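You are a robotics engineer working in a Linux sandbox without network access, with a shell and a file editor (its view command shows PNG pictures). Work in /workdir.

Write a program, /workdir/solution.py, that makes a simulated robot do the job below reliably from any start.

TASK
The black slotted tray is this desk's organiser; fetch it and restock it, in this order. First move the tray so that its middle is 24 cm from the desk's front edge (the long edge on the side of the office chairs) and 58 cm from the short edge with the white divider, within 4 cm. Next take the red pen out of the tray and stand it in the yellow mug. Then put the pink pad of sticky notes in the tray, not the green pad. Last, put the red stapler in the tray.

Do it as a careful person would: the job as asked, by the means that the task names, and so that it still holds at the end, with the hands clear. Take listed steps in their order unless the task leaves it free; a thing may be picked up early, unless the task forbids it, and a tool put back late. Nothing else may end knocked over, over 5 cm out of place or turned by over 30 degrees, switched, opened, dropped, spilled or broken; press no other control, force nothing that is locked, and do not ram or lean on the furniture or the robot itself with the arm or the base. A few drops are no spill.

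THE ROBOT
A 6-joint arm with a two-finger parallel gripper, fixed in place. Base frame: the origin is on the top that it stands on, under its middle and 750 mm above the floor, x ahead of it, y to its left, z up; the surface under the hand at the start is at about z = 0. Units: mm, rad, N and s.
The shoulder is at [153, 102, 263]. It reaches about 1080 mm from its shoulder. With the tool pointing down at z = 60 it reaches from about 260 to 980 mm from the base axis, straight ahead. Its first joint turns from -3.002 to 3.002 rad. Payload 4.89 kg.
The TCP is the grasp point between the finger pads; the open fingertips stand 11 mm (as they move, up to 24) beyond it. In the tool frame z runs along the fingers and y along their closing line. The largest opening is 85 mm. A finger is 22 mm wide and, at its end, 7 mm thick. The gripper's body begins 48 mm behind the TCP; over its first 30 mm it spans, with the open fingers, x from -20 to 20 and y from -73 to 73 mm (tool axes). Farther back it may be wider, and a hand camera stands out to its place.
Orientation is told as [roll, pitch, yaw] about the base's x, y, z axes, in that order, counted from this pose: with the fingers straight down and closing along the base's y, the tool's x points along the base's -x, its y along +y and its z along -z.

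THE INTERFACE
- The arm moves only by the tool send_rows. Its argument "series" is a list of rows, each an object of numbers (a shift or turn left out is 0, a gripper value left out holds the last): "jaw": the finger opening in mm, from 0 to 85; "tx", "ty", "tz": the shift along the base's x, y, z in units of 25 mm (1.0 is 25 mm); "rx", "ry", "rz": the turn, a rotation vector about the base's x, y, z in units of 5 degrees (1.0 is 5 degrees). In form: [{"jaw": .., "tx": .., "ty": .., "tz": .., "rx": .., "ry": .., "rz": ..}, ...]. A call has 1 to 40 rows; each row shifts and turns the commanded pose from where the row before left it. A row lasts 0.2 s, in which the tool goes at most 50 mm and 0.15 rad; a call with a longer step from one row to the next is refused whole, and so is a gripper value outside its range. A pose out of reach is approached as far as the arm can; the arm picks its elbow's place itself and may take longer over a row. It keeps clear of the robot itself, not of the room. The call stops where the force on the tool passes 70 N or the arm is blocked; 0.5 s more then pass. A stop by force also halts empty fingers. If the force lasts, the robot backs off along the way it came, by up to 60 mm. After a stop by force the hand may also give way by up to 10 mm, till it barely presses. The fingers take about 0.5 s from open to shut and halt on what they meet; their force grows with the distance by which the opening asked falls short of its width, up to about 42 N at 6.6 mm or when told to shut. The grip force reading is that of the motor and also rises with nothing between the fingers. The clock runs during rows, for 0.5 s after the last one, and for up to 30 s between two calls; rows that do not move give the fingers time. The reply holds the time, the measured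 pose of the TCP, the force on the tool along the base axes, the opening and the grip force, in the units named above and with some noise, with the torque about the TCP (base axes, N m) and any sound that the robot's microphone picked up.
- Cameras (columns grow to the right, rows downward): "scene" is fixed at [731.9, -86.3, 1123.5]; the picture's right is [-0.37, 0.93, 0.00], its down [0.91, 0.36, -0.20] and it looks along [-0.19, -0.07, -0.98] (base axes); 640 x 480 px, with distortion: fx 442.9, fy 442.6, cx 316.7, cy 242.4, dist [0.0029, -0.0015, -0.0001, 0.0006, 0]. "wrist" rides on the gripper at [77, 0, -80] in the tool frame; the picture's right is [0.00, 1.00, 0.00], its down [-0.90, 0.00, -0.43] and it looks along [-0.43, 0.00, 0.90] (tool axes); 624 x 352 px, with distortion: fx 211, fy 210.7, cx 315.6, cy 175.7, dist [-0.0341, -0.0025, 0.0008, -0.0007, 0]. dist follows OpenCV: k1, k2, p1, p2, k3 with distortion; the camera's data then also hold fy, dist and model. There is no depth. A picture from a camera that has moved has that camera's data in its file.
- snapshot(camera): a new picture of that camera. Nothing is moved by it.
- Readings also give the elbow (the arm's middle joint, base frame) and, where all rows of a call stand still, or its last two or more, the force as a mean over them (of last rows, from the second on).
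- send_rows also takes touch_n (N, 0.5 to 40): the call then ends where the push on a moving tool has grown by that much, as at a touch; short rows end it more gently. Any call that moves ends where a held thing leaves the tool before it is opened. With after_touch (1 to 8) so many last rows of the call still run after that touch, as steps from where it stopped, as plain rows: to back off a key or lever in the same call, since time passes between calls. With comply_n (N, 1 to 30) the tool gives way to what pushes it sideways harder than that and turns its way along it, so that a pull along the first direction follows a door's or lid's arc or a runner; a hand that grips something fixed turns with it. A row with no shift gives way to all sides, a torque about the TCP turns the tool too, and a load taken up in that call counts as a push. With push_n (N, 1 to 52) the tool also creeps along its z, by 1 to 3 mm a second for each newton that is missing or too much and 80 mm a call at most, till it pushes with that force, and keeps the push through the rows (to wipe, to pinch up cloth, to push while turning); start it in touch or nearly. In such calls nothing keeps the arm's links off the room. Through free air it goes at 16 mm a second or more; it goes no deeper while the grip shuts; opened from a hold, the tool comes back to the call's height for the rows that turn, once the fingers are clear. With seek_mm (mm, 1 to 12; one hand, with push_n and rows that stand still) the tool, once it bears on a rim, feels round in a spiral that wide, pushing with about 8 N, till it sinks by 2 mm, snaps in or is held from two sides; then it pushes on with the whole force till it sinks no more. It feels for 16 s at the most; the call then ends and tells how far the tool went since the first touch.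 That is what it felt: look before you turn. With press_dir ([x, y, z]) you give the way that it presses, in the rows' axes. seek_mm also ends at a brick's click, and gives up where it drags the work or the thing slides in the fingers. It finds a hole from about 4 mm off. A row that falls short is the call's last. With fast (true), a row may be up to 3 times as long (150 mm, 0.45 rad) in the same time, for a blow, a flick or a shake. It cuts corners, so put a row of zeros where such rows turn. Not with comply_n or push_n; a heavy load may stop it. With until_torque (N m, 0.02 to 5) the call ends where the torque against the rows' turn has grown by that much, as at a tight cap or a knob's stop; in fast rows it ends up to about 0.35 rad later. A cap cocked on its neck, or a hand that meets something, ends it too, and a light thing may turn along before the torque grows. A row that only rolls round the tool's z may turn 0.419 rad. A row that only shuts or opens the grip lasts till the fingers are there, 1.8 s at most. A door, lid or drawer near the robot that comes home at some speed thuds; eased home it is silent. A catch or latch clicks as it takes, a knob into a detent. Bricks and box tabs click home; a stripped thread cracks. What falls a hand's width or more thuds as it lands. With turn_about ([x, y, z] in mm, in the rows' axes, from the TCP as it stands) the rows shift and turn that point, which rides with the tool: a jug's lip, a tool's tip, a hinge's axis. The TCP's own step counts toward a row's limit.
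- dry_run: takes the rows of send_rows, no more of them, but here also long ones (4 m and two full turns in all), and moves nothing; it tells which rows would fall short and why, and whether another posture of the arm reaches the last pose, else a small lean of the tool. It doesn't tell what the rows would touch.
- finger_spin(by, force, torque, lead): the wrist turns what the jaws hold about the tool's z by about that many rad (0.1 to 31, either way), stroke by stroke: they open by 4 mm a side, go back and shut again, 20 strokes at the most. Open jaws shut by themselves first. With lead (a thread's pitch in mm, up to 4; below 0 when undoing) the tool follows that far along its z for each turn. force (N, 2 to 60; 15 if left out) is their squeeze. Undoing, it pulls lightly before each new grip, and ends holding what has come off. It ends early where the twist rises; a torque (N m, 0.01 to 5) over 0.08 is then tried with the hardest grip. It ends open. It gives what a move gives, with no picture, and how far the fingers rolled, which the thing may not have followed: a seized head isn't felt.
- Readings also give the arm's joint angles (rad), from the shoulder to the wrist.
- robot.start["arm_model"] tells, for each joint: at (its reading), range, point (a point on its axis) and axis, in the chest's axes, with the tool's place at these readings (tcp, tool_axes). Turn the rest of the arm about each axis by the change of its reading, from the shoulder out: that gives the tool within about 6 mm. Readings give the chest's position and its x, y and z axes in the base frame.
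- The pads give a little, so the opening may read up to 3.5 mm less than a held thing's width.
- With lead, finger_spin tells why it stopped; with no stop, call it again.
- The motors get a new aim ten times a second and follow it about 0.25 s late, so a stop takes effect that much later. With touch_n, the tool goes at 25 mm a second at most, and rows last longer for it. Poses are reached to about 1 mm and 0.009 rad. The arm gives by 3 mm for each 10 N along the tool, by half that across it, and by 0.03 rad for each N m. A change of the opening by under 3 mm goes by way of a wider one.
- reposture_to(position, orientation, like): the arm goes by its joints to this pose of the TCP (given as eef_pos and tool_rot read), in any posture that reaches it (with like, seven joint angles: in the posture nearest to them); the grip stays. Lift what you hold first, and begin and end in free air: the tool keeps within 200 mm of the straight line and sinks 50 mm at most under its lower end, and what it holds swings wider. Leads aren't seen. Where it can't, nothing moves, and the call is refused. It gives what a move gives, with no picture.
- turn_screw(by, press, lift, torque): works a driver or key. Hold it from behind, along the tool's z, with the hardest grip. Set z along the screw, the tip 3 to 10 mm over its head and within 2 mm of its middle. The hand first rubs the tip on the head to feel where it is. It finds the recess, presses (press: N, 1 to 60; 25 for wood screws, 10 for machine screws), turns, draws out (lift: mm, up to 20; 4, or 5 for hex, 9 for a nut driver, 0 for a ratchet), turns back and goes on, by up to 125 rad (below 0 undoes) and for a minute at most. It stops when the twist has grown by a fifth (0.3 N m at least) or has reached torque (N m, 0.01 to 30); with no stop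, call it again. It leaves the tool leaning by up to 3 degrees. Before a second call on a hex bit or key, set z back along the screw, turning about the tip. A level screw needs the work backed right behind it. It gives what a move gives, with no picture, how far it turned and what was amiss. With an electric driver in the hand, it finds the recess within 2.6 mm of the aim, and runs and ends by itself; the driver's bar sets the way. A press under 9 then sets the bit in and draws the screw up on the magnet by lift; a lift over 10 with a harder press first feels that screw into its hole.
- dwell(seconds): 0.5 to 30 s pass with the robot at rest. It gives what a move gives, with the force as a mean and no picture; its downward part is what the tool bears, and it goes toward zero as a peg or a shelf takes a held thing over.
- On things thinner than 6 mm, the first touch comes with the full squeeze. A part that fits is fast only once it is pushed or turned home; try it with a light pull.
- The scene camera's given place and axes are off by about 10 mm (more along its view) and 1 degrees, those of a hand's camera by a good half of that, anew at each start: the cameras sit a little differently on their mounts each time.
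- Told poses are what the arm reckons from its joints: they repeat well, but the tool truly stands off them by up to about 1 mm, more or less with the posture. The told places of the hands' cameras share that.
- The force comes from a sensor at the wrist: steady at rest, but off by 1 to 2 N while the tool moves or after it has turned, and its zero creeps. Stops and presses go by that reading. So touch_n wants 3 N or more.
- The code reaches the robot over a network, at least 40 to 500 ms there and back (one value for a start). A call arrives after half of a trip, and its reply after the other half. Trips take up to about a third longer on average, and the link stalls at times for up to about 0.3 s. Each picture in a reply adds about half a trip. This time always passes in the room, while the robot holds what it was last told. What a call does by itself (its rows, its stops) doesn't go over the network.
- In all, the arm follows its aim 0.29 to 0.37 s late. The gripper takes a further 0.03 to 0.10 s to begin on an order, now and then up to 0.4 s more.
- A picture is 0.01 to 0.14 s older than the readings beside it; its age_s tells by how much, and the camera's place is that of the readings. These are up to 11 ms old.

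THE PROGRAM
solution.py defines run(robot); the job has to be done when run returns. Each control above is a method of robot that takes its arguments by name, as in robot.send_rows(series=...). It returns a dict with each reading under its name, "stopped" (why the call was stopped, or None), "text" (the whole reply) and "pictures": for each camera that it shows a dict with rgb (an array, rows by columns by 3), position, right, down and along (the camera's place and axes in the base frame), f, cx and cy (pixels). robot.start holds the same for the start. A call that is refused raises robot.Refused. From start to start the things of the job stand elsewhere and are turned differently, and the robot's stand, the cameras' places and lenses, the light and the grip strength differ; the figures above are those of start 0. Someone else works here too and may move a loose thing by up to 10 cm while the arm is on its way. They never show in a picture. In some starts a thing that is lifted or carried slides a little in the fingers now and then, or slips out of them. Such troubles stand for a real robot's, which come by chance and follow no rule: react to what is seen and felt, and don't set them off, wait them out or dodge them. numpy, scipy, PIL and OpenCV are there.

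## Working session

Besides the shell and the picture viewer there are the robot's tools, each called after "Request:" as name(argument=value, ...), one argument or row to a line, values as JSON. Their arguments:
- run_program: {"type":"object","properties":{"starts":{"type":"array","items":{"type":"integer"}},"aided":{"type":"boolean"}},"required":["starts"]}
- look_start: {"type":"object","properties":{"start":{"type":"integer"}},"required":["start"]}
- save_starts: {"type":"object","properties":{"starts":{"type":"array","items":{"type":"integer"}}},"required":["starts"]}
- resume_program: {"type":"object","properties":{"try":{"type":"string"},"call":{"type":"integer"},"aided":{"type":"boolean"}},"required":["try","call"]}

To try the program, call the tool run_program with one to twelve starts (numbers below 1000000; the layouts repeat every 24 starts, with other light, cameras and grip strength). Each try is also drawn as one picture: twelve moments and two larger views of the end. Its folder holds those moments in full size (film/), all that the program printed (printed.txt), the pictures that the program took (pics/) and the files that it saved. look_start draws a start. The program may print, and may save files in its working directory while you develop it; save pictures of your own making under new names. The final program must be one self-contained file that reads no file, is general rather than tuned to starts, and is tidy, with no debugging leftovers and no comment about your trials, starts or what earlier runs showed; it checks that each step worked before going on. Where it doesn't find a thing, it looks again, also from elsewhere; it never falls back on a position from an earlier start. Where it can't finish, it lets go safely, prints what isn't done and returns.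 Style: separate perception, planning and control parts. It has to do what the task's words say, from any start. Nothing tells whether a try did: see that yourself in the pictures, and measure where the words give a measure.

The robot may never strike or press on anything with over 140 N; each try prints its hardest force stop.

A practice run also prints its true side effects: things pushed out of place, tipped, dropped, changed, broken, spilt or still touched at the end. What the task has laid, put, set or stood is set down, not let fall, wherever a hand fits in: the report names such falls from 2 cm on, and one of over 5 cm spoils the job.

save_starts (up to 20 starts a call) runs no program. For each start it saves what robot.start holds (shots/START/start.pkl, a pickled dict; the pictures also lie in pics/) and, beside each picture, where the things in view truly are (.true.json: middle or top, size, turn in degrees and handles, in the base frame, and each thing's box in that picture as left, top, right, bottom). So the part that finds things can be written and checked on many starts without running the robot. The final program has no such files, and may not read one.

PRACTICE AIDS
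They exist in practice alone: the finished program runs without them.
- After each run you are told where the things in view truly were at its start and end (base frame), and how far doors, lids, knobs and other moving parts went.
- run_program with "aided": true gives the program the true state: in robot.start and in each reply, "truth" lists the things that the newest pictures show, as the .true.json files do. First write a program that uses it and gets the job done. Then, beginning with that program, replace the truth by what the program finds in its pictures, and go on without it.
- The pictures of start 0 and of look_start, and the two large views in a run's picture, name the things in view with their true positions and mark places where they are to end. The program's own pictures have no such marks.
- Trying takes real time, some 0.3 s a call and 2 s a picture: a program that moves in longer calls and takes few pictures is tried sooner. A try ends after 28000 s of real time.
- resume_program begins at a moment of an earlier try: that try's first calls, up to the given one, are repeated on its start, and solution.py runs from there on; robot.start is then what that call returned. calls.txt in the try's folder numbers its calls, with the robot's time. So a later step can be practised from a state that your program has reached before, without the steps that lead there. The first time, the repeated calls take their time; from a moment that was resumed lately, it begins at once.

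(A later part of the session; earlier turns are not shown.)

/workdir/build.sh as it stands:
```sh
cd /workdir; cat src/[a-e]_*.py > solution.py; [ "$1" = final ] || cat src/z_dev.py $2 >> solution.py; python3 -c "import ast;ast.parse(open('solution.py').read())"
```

Request:
run_program(
  starts=[87,88,89,90,91,92,93,94,95,96,97,98],
  aided=true,
)

```text
start 87: the program ran to its end; ended at 328 s after 244 calls; force stops 0; side effects: none; picture: runs/024_start87/film.png
truly, at the start (base frame, mm): letter tray middle [643.0, -176.0, 33.0], turned 45.0 degrees; spare desk top [548.0, -258.0, 0.0], turned -45.0 degrees; pen middle [643.0, -176.0, 9.0], turned -45.0 degrees; mug middle [462.0, 13.0, 48.0], turned -143.0 degrees; sticky notes middle [547.0, -416.0, 5.0], turned 139.0 degrees; letter tray top [643.0, -176.0, 4.0], turned 45.0 degrees; stapler middle [752.0, -488.0, 16.0], turned 101.0 degrees; sticky notes middle [424.0, -494.0, 5.0], turned -45.0 degrees
truly, at the end (base frame, mm): letter tray middle [374.0, -212.0, 33.0], turned 41.0 degrees; spare desk top [548.0, -258.0, 0.0], turned -45.0 degrees; pen middle [458.0, 39.0, 75.0], turned -41.0 degrees; mug middle [462.0, 13.0, 48.0], turned -143.0 degrees; sticky notes middle [329.0, -160.0, 9.0], turned 131.0 degrees; letter tray top [374.0, -212.0, 4.0], turned 41.0 degrees; stapler middle [426.0, -275.0, 20.0], turned 41.0 degrees; stapler arm middle [427.0, -274.0, 45.0], turned to -0.0 degrees (shut 0.0, open 9.0); sticky notes middle [424.0, -494.0, 5.0], turned -45.0 degrees
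truly, parts that move: stapler arm turns from 0 (shut) to 9 (open) degrees: -0 at the start, -0 to -0 on the way, -0 at the end
The job is done.

start 88: the program ran to its end; ended at 325 s after 240 calls; force stops 0; side effects: none; picture: runs/024_start88/film.png
truly, at the start (base frame, mm): letter tray middle [716.0, -217.0, 33.0], turned 45.0 degrees; spare desk top [513.0, -293.0, 0.0], turned -45.0 degrees; pen middle [716.0, -217.0, 9.0], turned -45.0 degrees; mug middle [509.0, 26.0, 48.0], turned 81.0 degrees; sticky notes middle [732.0, -542.0, 5.0], turned 31.0 degrees; letter tray top [716.0, -217.0, 4.0], turned 45.0 degrees; stapler middle [619.0, -613.0, 16.0], turned 117.0 degrees
truly, at the end (base frame, mm): letter tray middle [347.0, -248.0, 33.0], turned 57.0 degrees; spare desk top [513.0, -293.0, 0.0], turned -45.0 degrees; pen middle [490.0, 25.0, 75.0], turned -49.0 degrees; mug middle [509.0, 26.0, 48.0], turned 81.0 degrees; sticky notes middle [288.0, -211.0, 9.0], turned 57.0 degrees; letter tray top [347.0, -248.0, 4.0], turned 57.0 degrees; stapler middle [413.0, -295.0, 20.0], turned 57.0 degrees; stapler arm middle [413.0, -294.0, 45.0], turned to -0.0 degrees (shut 0.0, open 9.0); sticky notes middle [497.0, -535.0, 5.0], turned -45.0 degrees
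truly, parts that move: stapler arm turns from 0 (shut) to 9 (open) degrees: -0 at the start, -0 to -0 on the way, -0 at the end; cable flap turns from 0 (shut) to 88 (open) degrees: 37 at the start, 37 to 37 on the way, 37 at the end
The job is done.

start 89: the program ran to its end; ended at 359 s after 240 calls; force stops 0; side effects: none; picture: runs/024_start89/film.png
truly, at the start (base frame, mm): letter tray middle [701.0, -232.0, 33.0], turned 45.0 degrees; spare desk top [513.0, -293.0, 0.0], turned -45.0 degrees; pen middle [701.0, -232.0, 9.0], turned -45.0 degrees; mug middle [426.0, 121.0, 48.0], turned -76.0 degrees; sticky notes middle [538.0, -451.0, 5.0], turned -2.0 degrees; letter tray top [701.0, -232.0, 4.0], turned 45.0 degrees; stapler middle [854.0, -541.0, 16.0], turned -157.0 degrees
truly, at the end (base frame, mm): letter tray middle [345.0, -255.0, 33.0], turned 57.0 degrees; spare desk top [513.0, -293.0, 0.0], turned -45.0 degrees; pen middle [406.0, 156.0, 75.0], turned -53.0 degrees; mug middle [426.0, 121.0, 48.0], turned -76.0 degrees; sticky notes middle [287.0, -218.0, 9.0], turned 57.0 degrees; letter tray top [345.0, -255.0, 4.0], turned 57.0 degrees; stapler middle [413.0, -300.0, 20.0], turned -124.0 degrees; stapler arm middle [412.0, -301.0, 45.0], turned to -0.0 degrees (shut 0.0, open 9.0); sticky notes middle [482.0, -551.0, 5.0], turned -45.0 degrees
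truly, parts that move: stapler arm turns from 0 (shut) to 9 (open) degrees: -0 at the start, -0 to -0 on the way, -0 at the end; cable flap turns from 0 (shut) to 88 (open) degrees: 37 at the start, 37 to 37 on the way, 37 at the end
The job is done.

start 90: the program ran to its end; ended at 516 s after 351 calls; force stops 0; side effects: none; picture: runs/024_start90/film.png
truly, at the start (base frame, mm): letter tray middle [707.0, -311.0, 33.0], turned 45.0 degrees; spare desk top [513.0, -293.0, 0.0], turned -45.0 degrees; pen middle [707.0, -311.0, 9.0], turned -45.0 degrees; mug middle [425.0, 134.0, 48.0], turned -97.0 degrees; sticky notes middle [514.0, -407.0, 5.0], turned -135.0 degrees; letter tray top [707.0, -311.0, 4.0], turned 45.0 degrees; stapler middle [704.0, -797.0, 16.0], turned 123.0 degrees
truly, at the end (base frame, mm): letter tray middle [345.0, -250.0, 33.0], turned 57.0 degrees; spare desk top [513.0, -293.0, 0.0], turned -45.0 degrees; pen middle [412.0, 171.0, 75.0], turned -49.0 degrees; mug middle [425.0, 134.0, 48.0], turned -97.0 degrees; sticky notes middle [287.0, -213.0, 9.0], turned -123.0 degrees; letter tray top [345.0, -250.0, 4.0], turned 57.0 degrees; stapler middle [412.0, -296.0, 20.0], turned 57.0 degrees; stapler arm middle [413.0, -295.0, 45.0], turned to -0.0 degrees (shut 0.0, open 9.0); sticky notes middle [488.0, -629.0, 5.0], turned -45.0 degrees
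truly, parts that move: stapler arm turns from 0 (shut) to 9 (open) degrees: -0 at the start, -0 to 0.7 on the way, -0 at the end; cable flap turns from 0 (shut) to 88 (open) degrees: 37 at the start, 37 to 37 on the way, 37 at the end
stand red pen in mug: pen has slid in fingers.
put stapler in tray: stapler has slid in fingers.
put stapler in tray: stapler has slid in fingers.
The job is done.

start 91: the program ran to its end; ended at 398 s after 273 calls; force stops 0; side effects: none; picture: runs/024_start91/film.png
truly, at the start (base frame, mm): letter tray middle [617.0, -220.0, 33.0], turned 45.0 degrees; spare desk top [513.0, -293.0, 0.0], turned -45.0 degrees; pen middle [617.0, -220.0, 9.0], turned -45.0 degrees; mug middle [557.0, 104.0, 48.0], turned -25.0 degrees; sticky notes middle [277.0, -456.0, 5.0], turned 8.0 degrees; letter tray top [617.0, -220.0, 4.0], turned 45.0 degrees; stapler middle [772.0, -552.0, 16.0], turned 99.0 degrees
truly, at the end (base frame, mm): letter tray middle [349.0, -250.0, 33.0], turned 57.0 degrees; spare desk top [513.0, -293.0, 0.0], turned -45.0 degrees; pen middle [526.0, 129.0, 75.0], turned -51.0 degrees; mug middle [557.0, 104.0, 48.0], turned -25.0 degrees; sticky notes middle [291.0, -212.0, 9.0], turned 57.0 degrees; letter tray top [349.0, -250.0, 4.0], turned 57.0 degrees; stapler middle [415.0, -295.0, 20.0], turned 57.0 degrees; stapler arm middle [416.0, -294.0, 45.0], turned to -0.0 degrees (shut 0.0, open 9.0); sticky notes middle [398.0, -539.0, 5.0], turned -45.0 degrees
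truly, parts that move: stapler arm turns from 0 (shut) to 9 (open) degrees: -0 at the start, -0 to -0 on the way, -0 at the end; cable flap turns from 0 (shut) to 88 (open) degrees: 37 at the start, 37 to 37 on the way, 37 at the end
put pink pad in tray: pink pad is not between fingers.
The job is done.

start 92: the program ran to its end; ended at 441 s after 271 calls; force stops 0; side effects: none; picture: runs/024_start92/film.png
truly, at the start (base frame, mm): letter tray middle [665.0, -198.0, 33.0], turned 45.0 degrees; spare desk top [548.0, -258.0, 0.0], turned -45.0 degrees; pen middle [665.0, -198.0, 9.0], turned -45.0 degrees; mug middle [303.0, 89.0, 48.0], turned 21.0 degrees; sticky notes middle [515.0, -605.0, 5.0], turned 118.0 degrees; letter tray top [665.0, -198.0, 4.0], turned 45.0 degrees; stapler middle [780.0, -534.0, 16.0], turned 87.0 degrees
truly, at the end (base frame, mm): letter tray middle [375.0, -217.0, 33.0], turned 41.0 degrees; spare desk top [548.0, -258.0, 0.0], turned -45.0 degrees; pen middle [263.0, 86.0, 75.0], turned -9.0 degrees; mug middle [303.0, 89.0, 48.0], turned 21.0 degrees; sticky notes middle [328.0, -165.0, 9.0], turned 131.0 degrees; letter tray top [375.0, -217.0, 4.0], turned 41.0 degrees; stapler middle [427.0, -280.0, 20.0], turned 41.0 degrees; stapler arm middle [428.0, -279.0, 45.0], turned to -0.0 degrees (shut 0.0, open 9.0); sticky notes middle [445.0, -516.0, 5.0], turned -45.0 degrees
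truly, parts that move: stapler arm turns from 0 (shut) to 9 (open) degrees: -0 at the start, -0 to -0 on the way, -0 at the end; cable flap turns from 0 (shut) to 88 (open) degrees: 37 at the start, 37 to 37 on the way, 37 at the end
put pink pad in tray: pink pad slipped out of fingers.
The job is done.

start 93: the program ran to its end; ended at 450 s after 331 calls; force stops 0; side effects: none; picture: runs/024_start93/film.png
truly, at the start (base frame, mm): letter tray middle [753.0, -109.0, 33.0], turned 45.0 degrees; spare desk top [513.0, -223.0, 0.0], turned -45.0 degrees; pen middle [753.0, -109.0, 10.0], turned -45.0 degrees; mug middle [405.0, 65.0, 48.0], turned -114.0 degrees; sticky notes middle [836.0, -376.0, 5.0], turned -51.0 degrees; letter tray top [753.0, -109.0, 5.0], turned 45.0 degrees; stapler middle [677.0, -469.0, 16.0], turned -30.0 degrees; stapler arm middle [678.0, -469.0, 41.0], turned to -0.0 degrees (shut 0.0, open 9.0); sticky notes middle [534.0, -428.0, 5.0], turned -45.0 degrees
truly, at the end (base frame, mm): letter tray middle [359.0, -179.0, 33.0], turned 69.0 degrees; spare desk top [513.0, -223.0, 0.0], turned -45.0 degrees; pen middle [395.0, 97.0, 76.0], turned -40.0 degrees; mug middle [405.0, 65.0, 48.0], turned -114.0 degrees; sticky notes middle [323.0, -165.0, 9.0], turned -21.0 degrees; letter tray top [359.0, -179.0, 4.0], turned 69.0 degrees; stapler middle [434.0, -207.0, 20.0], turned -111.0 degrees; stapler arm middle [433.0, -209.0, 45.0], turned to -0.0 degrees (shut 0.0, open 9.0); sticky notes middle [534.0, -428.0, 5.0], turned -45.0 degrees
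truly, parts that move: stapler arm turns from 0 (shut) to 9 (open) degrees: -0 at the start, -0 to -0 on the way, -0 at the end; cable flap turns from 0 (shut) to 88 (open) degrees: 37 at the start, 37 to 37 on the way, 37 at the end
stand red pen in mug: pen slipped out of fingers.
stand red pen in mug: (stopped in row 10: held thing left tool).
put pink pad in tray: (stopped in row 9: held thing left tool).
The job is done.

start 94: the program ran to its end; ended at 374 s after 238 calls; force stops 0; side effects: none; picture: runs/024_start94/film.png
truly, at the start (base frame, mm): letter tray middle [726.0, -208.0, 33.0], turned 45.0 degrees; spare desk top [513.0, -293.0, 0.0], turned -45.0 degrees; pen middle [726.0, -208.0, 9.0], turned -45.0 degrees; mug middle [517.0, 144.0, 48.0], turned -112.0 degrees; sticky notes middle [572.0, -433.0, 5.0], turned -105.0 degrees; letter tray top [726.0, -208.0, 4.0], turned 45.0 degrees; stapler middle [666.0, -623.0, 16.0], turned -178.0 degrees
truly, at the end (base frame, mm): letter tray middle [347.0, -248.0, 33.0], turned 57.0 degrees; spare desk top [513.0, -293.0, 0.0], turned -45.0 degrees; pen middle [505.0, 176.0, 75.0], turned -44.0 degrees; mug middle [517.0, 144.0, 48.0], turned -112.0 degrees; sticky notes middle [289.0, -211.0, 9.0], turned -123.0 degrees; letter tray top [347.0, -248.0, 4.0], turned 57.0 degrees; stapler middle [413.0, -294.0, 20.0], turned 57.0 degrees; stapler arm middle [414.0, -293.0, 45.0], turned to -0.0 degrees (shut 0.0, open 9.0); sticky notes middle [506.0, -526.0, 5.0], turned -45.0 degrees
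truly, parts that move: stapler arm turns from 0 (shut) to 9 (open) degrees: -0 at the start, -0 to -0 on the way, -0 at the end; cable flap turns from 0 (shut) to 88 (open) degrees: 37 at the start, 37 to 37 on the way, 37 at the end
The job is done.

start 95: the program ran to its end; ended at 479 s after 327 calls; force stops 0; side effects: none; picture: runs/024_start95/film.png
truly, at the start (base frame, mm): letter tray middle [735.0, -198.0, 33.0], turned 45.0 degrees; spare desk top [548.0, -258.0, 0.0], turned -45.0 degrees; pen middle [735.0, -198.0, 9.0], turned -45.0 degrees; mug middle [485.0, 121.0, 48.0], turned -43.0 degrees; sticky notes middle [820.0, -503.0, 5.0], turned -126.0 degrees; letter tray top [735.0, -198.0, 4.0], turned 45.0 degrees; stapler middle [658.0, -701.0, 16.0], turned -22.0 degrees
truly, at the end (base frame, mm): letter tray middle [373.0, -214.0, 33.0], turned 41.0 degrees; spare desk top [548.0, -258.0, 0.0], turned -45.0 degrees; pen middle [461.0, 154.0, 75.0], turned -64.0 degrees; mug middle [485.0, 121.0, 48.0], turned -43.0 degrees; sticky notes middle [329.0, -162.0, 9.0], turned -139.0 degrees; letter tray top [373.0, -214.0, 4.0], turned 41.0 degrees; stapler middle [425.0, -275.0, 20.0], turned -140.0 degrees; stapler arm middle [424.0, -276.0, 45.0], turned to -0.0 degrees (shut 0.0, open 9.0); sticky notes middle [516.0, -516.0, 5.0], turned -45.0 degrees
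truly, parts that move: stapler arm turns from 0 (shut) to 9 (open) degrees: -0 at the start, -0 to 2.7 on the way, -0 at the end; cable flap turns from 0 (shut) to 88 (open) degrees: 37 at the start, 37 to 37 on the way, 37 at the end
put pink pad in tray: (stopped in row 15: held thing left tool).
put stapler in tray: stapler has slid in fingers.
The job is done.

start 96: the program ran to its end; ended at 389 s after 282 calls; force stops 0; side effects: none; picture: runs/024_start96/film.png
truly, at the start (base frame, mm): letter tray middle [759.0, -175.0, 33.0], turned 45.0 degrees; spare desk top [548.0, -258.0, 0.0], turned -45.0 degrees; pen middle [759.0, -175.0, 9.0], turned -45.0 degrees; mug middle [520.0, 109.0, 48.0], turned -52.0 degrees; sticky notes middle [611.0, -417.0, 5.0], turned 175.0 degrees; letter tray top [759.0, -175.0, 4.0], turned 45.0 degrees; stapler middle [718.0, -594.0, 16.0], turned -145.0 degrees; sticky notes middle [540.0, -493.0, 5.0], turned -45.0 degrees
truly, at the end (base frame, mm): letter tray middle [373.0, -213.0, 33.0], turned 41.0 degrees; spare desk top [548.0, -258.0, 0.0], turned -45.0 degrees; pen middle [490.0, 137.0, 75.0], turned -36.0 degrees; mug middle [520.0, 109.0, 48.0], turned -52.0 degrees; sticky notes middle [328.0, -162.0, 9.0], turned 131.0 degrees; letter tray top [373.0, -213.0, 4.0], turned 41.0 degrees; stapler middle [426.0, -276.0, 20.0], turned 41.0 degrees; stapler arm middle [427.0, -275.0, 45.0], turned to -0.0 degrees (shut 0.0, open 9.0); sticky notes middle [540.0, -493.0, 5.0], turned -45.0 degrees
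truly, parts that move: stapler arm turns from 0 (shut) to 9 (open) degrees: -0 at the start, -0 to -0 on the way, -0 at the end; cable flap turns from 0 (shut) to 88 (open) degrees: 37 at the start, 37 to 37 on the way, 37 at the end
The job is done.

start 97: the program ran to its end; ended at 648 s after 368 calls; force stops 0; side effects: none; picture: runs/024_start97/film.png
truly, at the start (base frame, mm): letter tray middle [692.0, -241.0, 33.0], turned 45.0 degrees; spare desk top [513.0, -293.0, 0.0], turned -45.0 degrees; pen middle [692.0, -241.0, 9.0], turned -45.0 degrees; mug middle [472.0, 142.0, 48.0], turned 62.0 degrees; sticky notes middle [569.0, -658.0, 5.0], turned -95.0 degrees; letter tray top [692.0, -241.0, 4.0], turned 45.0 degrees; stapler middle [625.0, -513.0, 16.0], turned -27.0 degrees
truly, at the end (base frame, mm): letter tray middle [344.0, -258.0, 33.0], turned 53.0 degrees; spare desk top [513.0, -293.0, 0.0], turned -45.0 degrees; pen middle [445.0, 143.0, 75.0], turned -41.0 degrees; mug middle [472.0, 142.0, 48.0], turned 62.0 degrees; sticky notes middle [289.0, -218.0, 9.0], turned -37.0 degrees; letter tray top [344.0, -258.0, 4.0], turned 53.0 degrees; stapler middle [409.0, -308.0, 20.0], turned -127.0 degrees; stapler arm middle [408.0, -309.0, 45.0], turned to -0.0 degrees (shut 0.0, open 9.0); sticky notes middle [473.0, -559.0, 5.0], turned -45.0 degrees
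truly, parts that move: stapler arm turns from 0 (shut) to 9 (open) degrees: -0 at the start, -0 to 1.2 on the way, -0 at the end; cable flap turns from 0 (shut) to 88 (open) degrees: 37 at the start, 37 to 37 on the way, 37 at the end
put pink pad in tray: (stopped in row 6: held thing left tool).
put pink pad in tray: pink pad slipped out of fingers.
put stapler in tray: stapler has slid in fingers.
The job is done.

start 98: the program ran to its end; ended at 381 s after 279 calls; force stops 0; side effects: none; picture: runs/024_start98/film.png
truly, at the start (base frame, mm): letter tray middle [665.0, -269.0, 33.0], turned 45.0 degrees; spare desk top [548.0, -258.0, 0.0], turned -45.0 degrees; pen middle [665.0, -269.0, 9.0], turned -45.0 degrees; mug middle [426.0, 88.0, 48.0], turned 97.0 degrees; sticky notes middle [477.0, -466.0, 5.0], turned 56.0 degrees; letter tray top [665.0, -269.0, 4.0], turned 45.0 degrees; stapler middle [585.0, -628.0, 16.0], turned -72.0 degrees; sticky notes middle [445.0, -587.0, 5.0], turned -45.0 degrees; stapler arm middle [586.0, -629.0, 41.0], turned to -0.0 degrees (shut 0.0, open 9.0)
truly, at the end (base frame, mm): letter tray middle [372.0, -211.0, 33.0], turned 41.0 degrees; spare desk top [548.0, -258.0, 0.0], turned -45.0 degrees; pen middle [415.0, 88.0, 74.0], turned -53.0 degrees; mug middle [426.0, 88.0, 48.0], turned 97.0 degrees; sticky notes middle [327.0, -161.0, 9.0], turned 41.0 degrees; letter tray top [372.0, -211.0, 4.0], turned 41.0 degrees; stapler middle [425.0, -274.0, 20.0], turned -139.0 degrees; stapler arm middle [424.0, -275.0, 45.0], turned to -0.0 degrees (shut 0.0, open 9.0); sticky notes middle [445.0, -587.0, 5.0], turned -45.0 degrees
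truly, parts that move: stapler arm turns from 0 (shut) to 9 (open) degrees: -0 at the start, -0 to 0.1 on the way, -0 at the end; cable flap turns from 0 (shut) to 88 (open) degrees: 37 at the start, 37 to 37 on the way, 37 at the end
move tray to its place: tray has slid in fingers.
The job is done.
```

```bash
cd /workdir && rm -rf tmp/src_v3 && cp -r src tmp/src_v3 && sh build.sh final && wc -l solution.py && grep -n "open(\|pickle\|truth\|dev hooks" solution.py | head; awk 'length>100' solution.py | wc -l; python3 -c "import solution"; md5sum solution.py
```

```text
1930 solution.py
0
25df9d60b3751f9f94a72ba330c02eab  solution.py
```

Request:
run_program(
  starts=[1008,1009,1010,1011,1012,1013,1014,1015,1016,1017,1018,1019],
)

```text
start 1008: the program ran to its end; ended at 419 s after 300 calls; force stops 0; side effects: none; picture: runs/025_start1008/film.png
truly, at the start (base frame, mm): letter tray middle [759.0, -174.0, 33.0], turned 45.0 degrees; spare desk top [548.0, -258.0, 0.0], turned -45.0 degrees; pen middle [759.0, -174.0, 9.0], turned -45.0 degrees; mug middle [520.0, 109.0, 48.0], turned -52.0 degrees; sticky notes middle [611.0, -417.0, 5.0], turned 175.0 degrees; letter tray top [759.0, -174.0, 4.0], turned 45.0 degrees; stapler middle [719.0, -594.0, 16.0], turned -145.0 degrees; sticky notes middle [540.0, -493.0, 5.0], turned -45.0 degrees
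truly, at the end (base frame, mm): letter tray middle [375.0, -215.0, 33.0], turned 45.0 degrees; spare desk top [548.0, -258.0, 0.0], turned -45.0 degrees; pen middle [487.0, 134.0, 76.0], turned -30.0 degrees; mug middle [520.0, 109.0, 48.0], turned -52.0 degrees; sticky notes middle [326.0, -167.0, 9.0], turned 135.0 degrees; letter tray top [375.0, -215.0, 4.0], turned 45.0 degrees; stapler middle [430.0, -276.0, 20.0], turned 46.0 degrees; stapler arm middle [431.0, -275.0, 45.0], turned to -0.0 degrees (shut 0.0, open 9.0); sticky notes middle [540.0, -493.0, 5.0], turned -45.0 degrees
truly, parts that move: stapler arm turns from 0 (shut) to 9 (open) degrees: -0 at the start, -0 to 0.2 on the way, -0 at the end; cable flap turns from 0 (shut) to 88 (open) degrees: 37 at the start, 37 to 37 on the way, 37 at the end
Trying to put the stapler in the tray: the stapler has slid in the fingers.
The job is done.

start 1009: the program ran to its end; ended at 362 s after 271 calls; force stops 0; side effects: none; picture: runs/025_start1009/film.png
truly, at the start (base frame, mm): letter tray middle [692.0, -241.0, 33.0], turned 45.0 degrees; spare desk top [513.0, -293.0, 0.0], turned -45.0 degrees; pen middle [692.0, -241.0, 9.0], turned -45.0 degrees; mug middle [472.0, 142.0, 48.0], turned 62.0 degrees; sticky notes middle [569.0, -658.0, 5.0], turned -95.0 degrees; letter tray top [692.0, -241.0, 4.0], turned 45.0 degrees; stapler middle [625.0, -513.0, 16.0], turned -27.0 degrees
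truly, at the end (base frame, mm): letter tray middle [345.0, -258.0, 33.0], turned 53.0 degrees; spare desk top [513.0, -293.0, 0.0], turned -45.0 degrees; pen middle [445.0, 142.0, 75.0], turned -43.0 degrees; mug middle [472.0, 142.0, 48.0], turned 62.0 degrees; sticky notes middle [289.0, -217.0, 9.0], turned -37.0 degrees; letter tray top [345.0, -258.0, 4.0], turned 53.0 degrees; stapler middle [408.0, -306.0, 20.0], turned -127.0 degrees; stapler arm middle [407.0, -307.0, 45.0], turned to -0.0 degrees (shut 0.0, open 9.0); sticky notes middle [473.0, -559.0, 5.0], turned -45.0 degrees
truly, parts that move: stapler arm turns from 0 (shut) to 9 (open) degrees: -0 at the start, -0 to -0 on the way, -0 at the end; cable flap turns from 0 (shut) to 88 (open) degrees: 37 at the start, 37 to 37 on the way, 37 at the end
The job is done.

start 1010: the program ran to its end; ended at 327 s after 247 calls; force stops 0; side effects: none; picture: runs/025_start1010/film.png
truly, at the start (base frame, mm): letter tray middle [665.0, -268.0, 33.0], turned 45.0 degrees; spare desk top [548.0, -258.0, 0.0], turned -45.0 degrees; pen middle [665.0, -268.0, 9.0], turned -45.0 degrees; mug middle [426.0, 88.0, 48.0], turned 97.0 degrees; sticky notes middle [477.0, -466.0, 5.0], turned 56.0 degrees; letter tray top [665.0, -268.0, 4.0], turned 45.0 degrees; stapler middle [586.0, -628.0, 16.0], turned -72.0 degrees
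truly, at the end (base frame, mm): letter tray middle [374.0, -212.0, 33.0], turned 41.0 degrees; spare desk top [548.0, -258.0, 0.0], turned -45.0 degrees; pen middle [411.0, 87.0, 75.0], turned -48.0 degrees; mug middle [426.0, 88.0, 48.0], turned 97.0 degrees; sticky notes middle [329.0, -160.0, 9.0], turned 41.0 degrees; letter tray top [374.0, -212.0, 4.0], turned 41.0 degrees; stapler middle [428.0, -274.0, 20.0], turned -139.0 degrees; stapler arm middle [427.0, -275.0, 45.0], turned to -0.0 degrees (shut 0.0, open 9.0); sticky notes middle [446.0, -587.0, 5.0], turned -45.0 degrees
truly, parts that move: stapler arm turns from 0 (shut) to 9 (open) degrees: -0 at the start, -0 to -0 on the way, -0 at the end; cable flap turns from 0 (shut) to 88 (open) degrees: 37 at the start, 37 to 37 on the way, 37 at the end
The job is done.

start 1011: the program ran to its end; ended at 296 s after 240 calls; force stops 0; side effects: none; picture: runs/025_start1011/film.png
truly, at the start (base frame, mm): letter tray middle [605.0, -328.0, 33.0], turned 45.0 degrees; spare desk top [477.0, -329.0, 0.0], turned -45.0 degrees; pen middle [605.0, -328.0, 9.0], turned -45.0 degrees; mug middle [427.0, 32.0, 48.0], turned 180.0 degrees; sticky notes middle [253.0, -494.0, 5.0], turned 117.0 degrees; letter tray top [605.0, -328.0, 4.0], turned 45.0 degrees; stapler middle [528.0, -575.0, 16.0], turned 74.0 degrees
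truly, at the end (base frame, mm): letter tray middle [316.0, -295.0, 33.0], turned 57.0 degrees; spare desk top [477.0, -329.0, 0.0], turned -45.0 degrees; pen middle [428.0, 50.0, 75.0], turned -57.0 degrees; mug middle [427.0, 32.0, 48.0], turned 180.0 degrees; sticky notes middle [257.0, -259.0, 9.0], turned 147.0 degrees; letter tray top [316.0, -295.0, 4.0], turned 57.0 degrees; stapler middle [383.0, -340.0, 20.0], turned 57.0 degrees; stapler arm middle [384.0, -339.0, 45.0], turned to -0.0 degrees (shut 0.0, open 9.0); sticky notes middle [386.0, -646.0, 5.0], turned -45.0 degrees
truly, parts that move: stapler arm turns from 0 (shut) to 9 (open) degrees: -0 at the start, -0 to -0 on the way, -0 at the end; cable flap turns from 0 (shut) to 88 (open) degrees: 37 at the start, 37 to 37 on the way, 37 at the end
The job is done.

start 1012: the program ran to its end; ended at 323 s after 248 calls; force stops 0; side effects: none; picture: runs/025_start1012/film.png
truly, at the start (base frame, mm): letter tray middle [692.0, -296.0, 33.0], turned 45.0 degrees; spare desk top [513.0, -293.0, 0.0], turned -45.0 degrees; pen middle [692.0, -296.0, 9.0], turned -45.0 degrees; mug middle [433.0, 96.0, 48.0], turned 105.0 degrees; sticky notes middle [477.0, -462.0, 5.0], turned 3.0 degrees; letter tray top [692.0, -296.0, 4.0], turned 45.0 degrees; stapler middle [605.0, -551.0, 16.0], turned -81.0 degrees
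truly, at the end (base frame, mm): letter tray middle [355.0, -249.0, 33.0], turned 49.0 degrees; spare desk top [513.0, -293.0, 0.0], turned -45.0 degrees; pen middle [421.0, 96.0, 75.0], turned -49.0 degrees; mug middle [433.0, 96.0, 48.0], turned 105.0 degrees; sticky notes middle [304.0, -205.0, 9.0], turned -41.0 degrees; letter tray top [355.0, -249.0, 4.0], turned 49.0 degrees; stapler middle [417.0, -302.0, 20.0], turned -131.0 degrees; stapler arm middle [416.0, -303.0, 45.0], turned to -0.0 degrees (shut 0.0, open 9.0); sticky notes middle [473.0, -614.0, 5.0], turned -45.0 degrees
truly, parts that move: stapler arm turns from 0 (shut) to 9 (open) degrees: -0 at the start, -0 to -0 on the way, -0 at the end; cable flap turns from 0 (shut) to 88 (open) degrees: 37 at the start, 37 to 37 on the way, 37 at the end
The job is done.

start 1013: the program ran to its end; ended at 464 s after 263 calls; force stops 0; side effects: none; picture: runs/025_start1013/film.png
truly, at the start (base frame, mm): letter tray middle [665.0, -268.0, 33.0], turned 45.0 degrees; spare desk top [477.0, -329.0, 0.0], turned -45.0 degrees; pen middle [665.0, -268.0, 9.0], turned -45.0 degrees; mug middle [454.0, 104.0, 48.0], turned -157.0 degrees; sticky notes middle [723.0, -544.0, 5.0], turned -141.0 degrees; letter tray top [665.0, -268.0, 4.0], turned 45.0 degrees; stapler middle [629.0, -676.0, 16.0], turned 22.0 degrees; sticky notes middle [446.0, -586.0, 5.0], turned -45.0 degrees
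truly, at the end (base frame, mm): letter tray middle [317.0, -298.0, 33.0], turned 53.0 degrees; spare desk top [477.0, -329.0, 0.0], turned -45.0 degrees; pen middle [456.0, 129.0, 76.0], turned -55.0 degrees; mug middle [454.0, 104.0, 48.0], turned -157.0 degrees; sticky notes middle [262.0, -256.0, 9.0], turned 143.0 degrees; letter tray top [317.0, -298.0, 4.0], turned 53.0 degrees; stapler middle [382.0, -347.0, 20.0], turned -127.0 degrees; stapler arm middle [381.0, -348.0, 45.0], turned to -0.0 degrees (shut 0.0, open 9.0); sticky notes middle [446.0, -586.0, 5.0], turned -45.0 degrees
truly, parts that move: stapler arm turns from 0 (shut) to 9 (open) degrees: -0 at the start, -0 to -0 on the way, -0 at the end; cable flap turns from 0 (shut) to 88 (open) degrees: 37 at the start, 37 to 37 on the way, 37 at the end
Trying to put the pink pad in the tray: the fingers met something on their way round the pink pad.
The job is done.

start 1014: the program ran to its end; ended at 352 s after 262 calls; force stops 0; side effects: none; picture: runs/025_start1014/film.png
truly, at the start (base frame, mm): letter tray middle [569.0, -173.0, 33.0], turned 45.0 degrees; spare desk top [477.0, -258.0, 0.0], turned -45.0 degrees; pen middle [569.0, -173.0, 9.0], turned -45.0 degrees; mug middle [416.0, 255.0, 48.0], turned -69.0 degrees; sticky notes middle [414.0, -575.0, 5.0], turned -10.0 degrees; letter tray top [569.0, -173.0, 4.0], turned 45.0 degrees; stapler middle [699.0, -447.0, 16.0], turned 36.0 degrees
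truly, at the end (base frame, mm): letter tray middle [319.0, -213.0, 33.0], turned 9.0 degrees; spare desk top [477.0, -258.0, 0.0], turned -45.0 degrees; pen middle [391.0, 288.0, 75.0], turned -46.0 degrees; mug middle [416.0, 255.0, 48.0], turned -69.0 degrees; sticky notes middle [332.0, -141.0, 9.0], turned 9.0 degrees; letter tray top [319.0, -213.0, 4.0], turned 9.0 degrees; stapler middle [330.0, -293.0, 20.0], turned 9.0 degrees; stapler arm middle [332.0, -293.0, 45.0], turned to -0.0 degrees (shut 0.0, open 9.0); sticky notes middle [350.0, -491.0, 5.0], turned -45.0 degrees
truly, parts that move: stapler arm turns from 0 (shut) to 9 (open) degrees: -0 at the start, -0 to -0 on the way, -0 at the end; cable flap turns from 0 (shut) to 88 (open) degrees: 37 at the start, 37 to 37 on the way, 37 at the end
The job is done.

start 1015: the program ran to its end; ended at 484 s after 348 calls; force stops 0; side effects: none; picture: runs/025_start1015/film.png
truly, at the start (base frame, mm): letter tray middle [726.0, -207.0, 33.0], turned 45.0 degrees; spare desk top [513.0, -293.0, 0.0], turned -45.0 degrees; pen middle [726.0, -207.0, 9.0], turned -45.0 degrees; mug middle [429.0, 107.0, 48.0], turned 72.0 degrees; sticky notes middle [721.0, -472.0, 5.0], turned -36.0 degrees; letter tray top [726.0, -207.0, 4.0], turned 45.0 degrees; stapler middle [553.0, -720.0, 16.0], turned 151.0 degrees
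truly, at the end (base frame, mm): letter tray middle [349.0, -249.0, 33.0], turned 57.0 degrees; spare desk top [513.0, -293.0, 0.0], turned -45.0 degrees; pen middle [407.0, 106.0, 75.0], turned -46.0 degrees; mug middle [429.0, 107.0, 48.0], turned 72.0 degrees; sticky notes middle [290.0, -212.0, 9.0], turned -33.0 degrees; letter tray top [349.0, -249.0, 4.0], turned 57.0 degrees; stapler middle [415.0, -295.0, 20.0], turned 57.0 degrees; stapler arm middle [416.0, -293.0, 45.0], turned to -0.0 degrees (shut 0.0, open 9.0); sticky notes middle [507.0, -525.0, 5.0], turned -45.0 degrees
truly, parts that move: stapler arm turns from 0 (shut) to 9 (open) degrees: -0 at the start, -0 to 1 on the way, -0 at the end; cable flap turns from 0 (shut) to 88 (open) degrees: 37 at the start, 37 to 37 on the way, 37 at the end
Trying to put the pink pad in the tray: a move ended early (stopped in row 9: the held thing left the tool; the commanded pose is now the measured one).
Trying to put the stapler in the tray: the stapler has slid in the fingers.
Trying to put the stapler in the tray: the fingers met something on their way round the stapler.
The job is done.

start 1016: the program ran to its end; ended at 409 s after 254 calls; force stops 0; side effects: none; picture: runs/025_start1016/film.png
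truly, at the start (base frame, mm): letter tray middle [626.0, -231.0, 33.0], turned 45.0 degrees; spare desk top [513.0, -293.0, 0.0], turned -45.0 degrees; pen middle [626.0, -231.0, 9.0], turned -45.0 degrees; mug middle [530.0, 156.0, 48.0], turned -18.0 degrees; sticky notes middle [523.0, -668.0, 5.0], turned 104.0 degrees; letter tray top [626.0, -231.0, 4.0], turned 45.0 degrees; stapler middle [672.0, -653.0, 16.0], turned 153.0 degrees; sticky notes middle [407.0, -549.0, 5.0], turned -45.0 degrees
truly, at the end (base frame, mm): letter tray middle [345.0, -250.0, 33.0], turned 58.0 degrees; spare desk top [513.0, -293.0, 0.0], turned -45.0 degrees; pen middle [495.0, 177.0, 76.0], turned -40.0 degrees; mug middle [530.0, 156.0, 48.0], turned -18.0 degrees; sticky notes middle [288.0, -214.0, 9.0], turned 58.0 degrees; letter tray top [345.0, -250.0, 4.0], turned 58.0 degrees; stapler middle [415.0, -295.0, 20.0], turned 58.0 degrees; stapler arm middle [416.0, -294.0, 45.0], turned to -0.0 degrees (shut 0.0, open 9.0); sticky notes middle [407.0, -549.0, 5.0], turned -45.0 degrees
truly, parts that move: stapler arm turns from 0 (shut) to 9 (open) degrees: -0 at the start, -0 to -0 on the way, -0 at the end; cable flap turns from 0 (shut) to 88 (open) degrees: 37 at the start, 37 to 37 on the way, 37 at the end
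The job is done.

start 1017: the program ran to its end; ended at 397 s after 240 calls; force stops 0; side effects: none; picture: runs/025_start1017/film.png
truly, at the start (base frame, mm): letter tray middle [677.0, -256.0, 33.0], turned 45.0 degrees; spare desk top [548.0, -258.0, 0.0], turned -45.0 degrees; pen middle [677.0, -256.0, 9.0], turned -45.0 degrees; mug middle [616.0, 105.0, 48.0], turned -70.0 degrees; sticky notes middle [598.0, -504.0, 5.0], turned -100.0 degrees; letter tray top [677.0, -256.0, 4.0], turned 45.0 degrees; stapler middle [785.0, -533.0, 16.0], turned -149.0 degrees
truly, at the end (base frame, mm): letter tray middle [374.0, -215.0, 33.0], turned 41.0 degrees; spare desk top [548.0, -258.0, 0.0], turned -45.0 degrees; pen middle [594.0, 141.0, 75.0], turned -48.0 degrees; mug middle [616.0, 105.0, 48.0], turned -70.0 degrees; sticky notes middle [329.0, -165.0, 9.0], turned -139.0 degrees; letter tray top [374.0, -215.0, 4.0], turned 41.0 degrees; stapler middle [425.0, -278.0, 20.0], turned 41.0 degrees; stapler arm middle [426.0, -277.0, 45.0], turned to -0.0 degrees (shut 0.0, open 9.0); sticky notes middle [458.0, -574.0, 5.0], turned -45.0 degrees
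truly, parts that move: stapler arm turns from 0 (shut) to 9 (open) degrees: -0 at the start, -0 to -0 on the way, -0 at the end; cable flap turns from 0 (shut) to 88 (open) degrees: 37 at the start, 37 to 37 on the way, 37 at the end
The job is done.

start 1018: the program ran to its end; ended at 397 s after 304 calls; force stops 0; side effects: none; picture: runs/025_start1018/film.png
truly, at the start (base frame, mm): letter tray middle [755.0, -178.0, 33.0], turned 45.0 degrees; spare desk top [548.0, -258.0, 0.0], turned -45.0 degrees; pen middle [755.0, -178.0, 9.0], turned -45.0 degrees; mug middle [566.0, 139.0, 48.0], turned -24.0 degrees; sticky notes middle [639.0, -370.0, 5.0], turned -125.0 degrees; letter tray top [755.0, -178.0, 4.0], turned 45.0 degrees; stapler middle [837.0, -493.0, 16.0], turned -123.0 degrees
truly, at the end (base frame, mm): letter tray middle [378.0, -213.0, 33.0], turned 45.0 degrees; spare desk top [548.0, -258.0, 0.0], turned -45.0 degrees; pen middle [532.0, 165.0, 75.0], turned -52.0 degrees; mug middle [566.0, 139.0, 48.0], turned -24.0 degrees; sticky notes middle [330.0, -166.0, 9.0], turned -135.0 degrees; letter tray top [378.0, -213.0, 4.0], turned 45.0 degrees; stapler middle [435.0, -272.0, 20.0], turned -135.0 degrees; stapler arm middle [434.0, -273.0, 45.0], turned to -0.0 degrees (shut 0.0, open 9.0); sticky notes middle [536.0, -496.0, 5.0], turned -45.0 degrees
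truly, parts that move: stapler arm turns from 0 (shut) to 9 (open) degrees: -0 at the start, -0 to 0.2 on the way, -0 at the end; cable flap turns from 0 (shut) to 88 (open) degrees: 37 at the start, 37 to 37 on the way, 37 at the end
The job is done.

start 1019: the program ran to its end; ended at 487 s after 310 calls; force stops 0; side effects: none; picture: runs/025_start1019/film.png
truly, at the start (base frame, mm): letter tray middle [744.0, -119.0, 33.0], turned 45.0 degrees; spare desk top [513.0, -223.0, 0.0], turned -45.0 degrees; pen middle [744.0, -119.0, 10.0], turned -45.0 degrees; mug middle [476.0, 195.0, 48.0], turned -5.0 degrees; sticky notes middle [596.0, -264.0, 5.0], turned -14.0 degrees; letter tray top [744.0, -119.0, 5.0], turned 45.0 degrees; stapler middle [666.0, -581.0, 16.0], turned -108.0 degrees; sticky notes middle [525.0, -437.0, 5.0], turned -45.0 degrees; stapler arm middle [666.0, -583.0, 41.0], turned to -0.0 degrees (shut 0.0, open 9.0)
truly, at the end (base frame, mm): letter tray middle [360.0, -180.0, 33.0], turned 69.0 degrees; spare desk top [513.0, -223.0, 0.0], turned -45.0 degrees; pen middle [442.0, 214.0, 76.0], turned -45.0 degrees; mug middle [476.0, 195.0, 48.0], turned -5.0 degrees; sticky notes middle [324.0, -166.0, 9.0], turned -21.0 degrees; letter tray top [360.0, -180.0, 4.0], turned 69.0 degrees; stapler middle [435.0, -208.0, 20.0], turned -111.0 degrees; stapler arm middle [435.0, -210.0, 45.0], turned to -0.0 degrees (shut 0.0, open 9.0); sticky notes middle [525.0, -437.0, 5.0], turned -45.0 degrees
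truly, parts that move: stapler arm turns from 0 (shut) to 9 (open) degrees: -0 at the start, -0 to -0 on the way, -0 at the end; cable flap turns from 0 (shut) to 88 (open) degrees: 37 at the start, 37 to 37 on the way, 37 at the end
Trying to stand the red pen in the mug: a move ended early (stopped in row 13: the held thing left the tool; the commanded pose is now the measured one).
The job is done.
```

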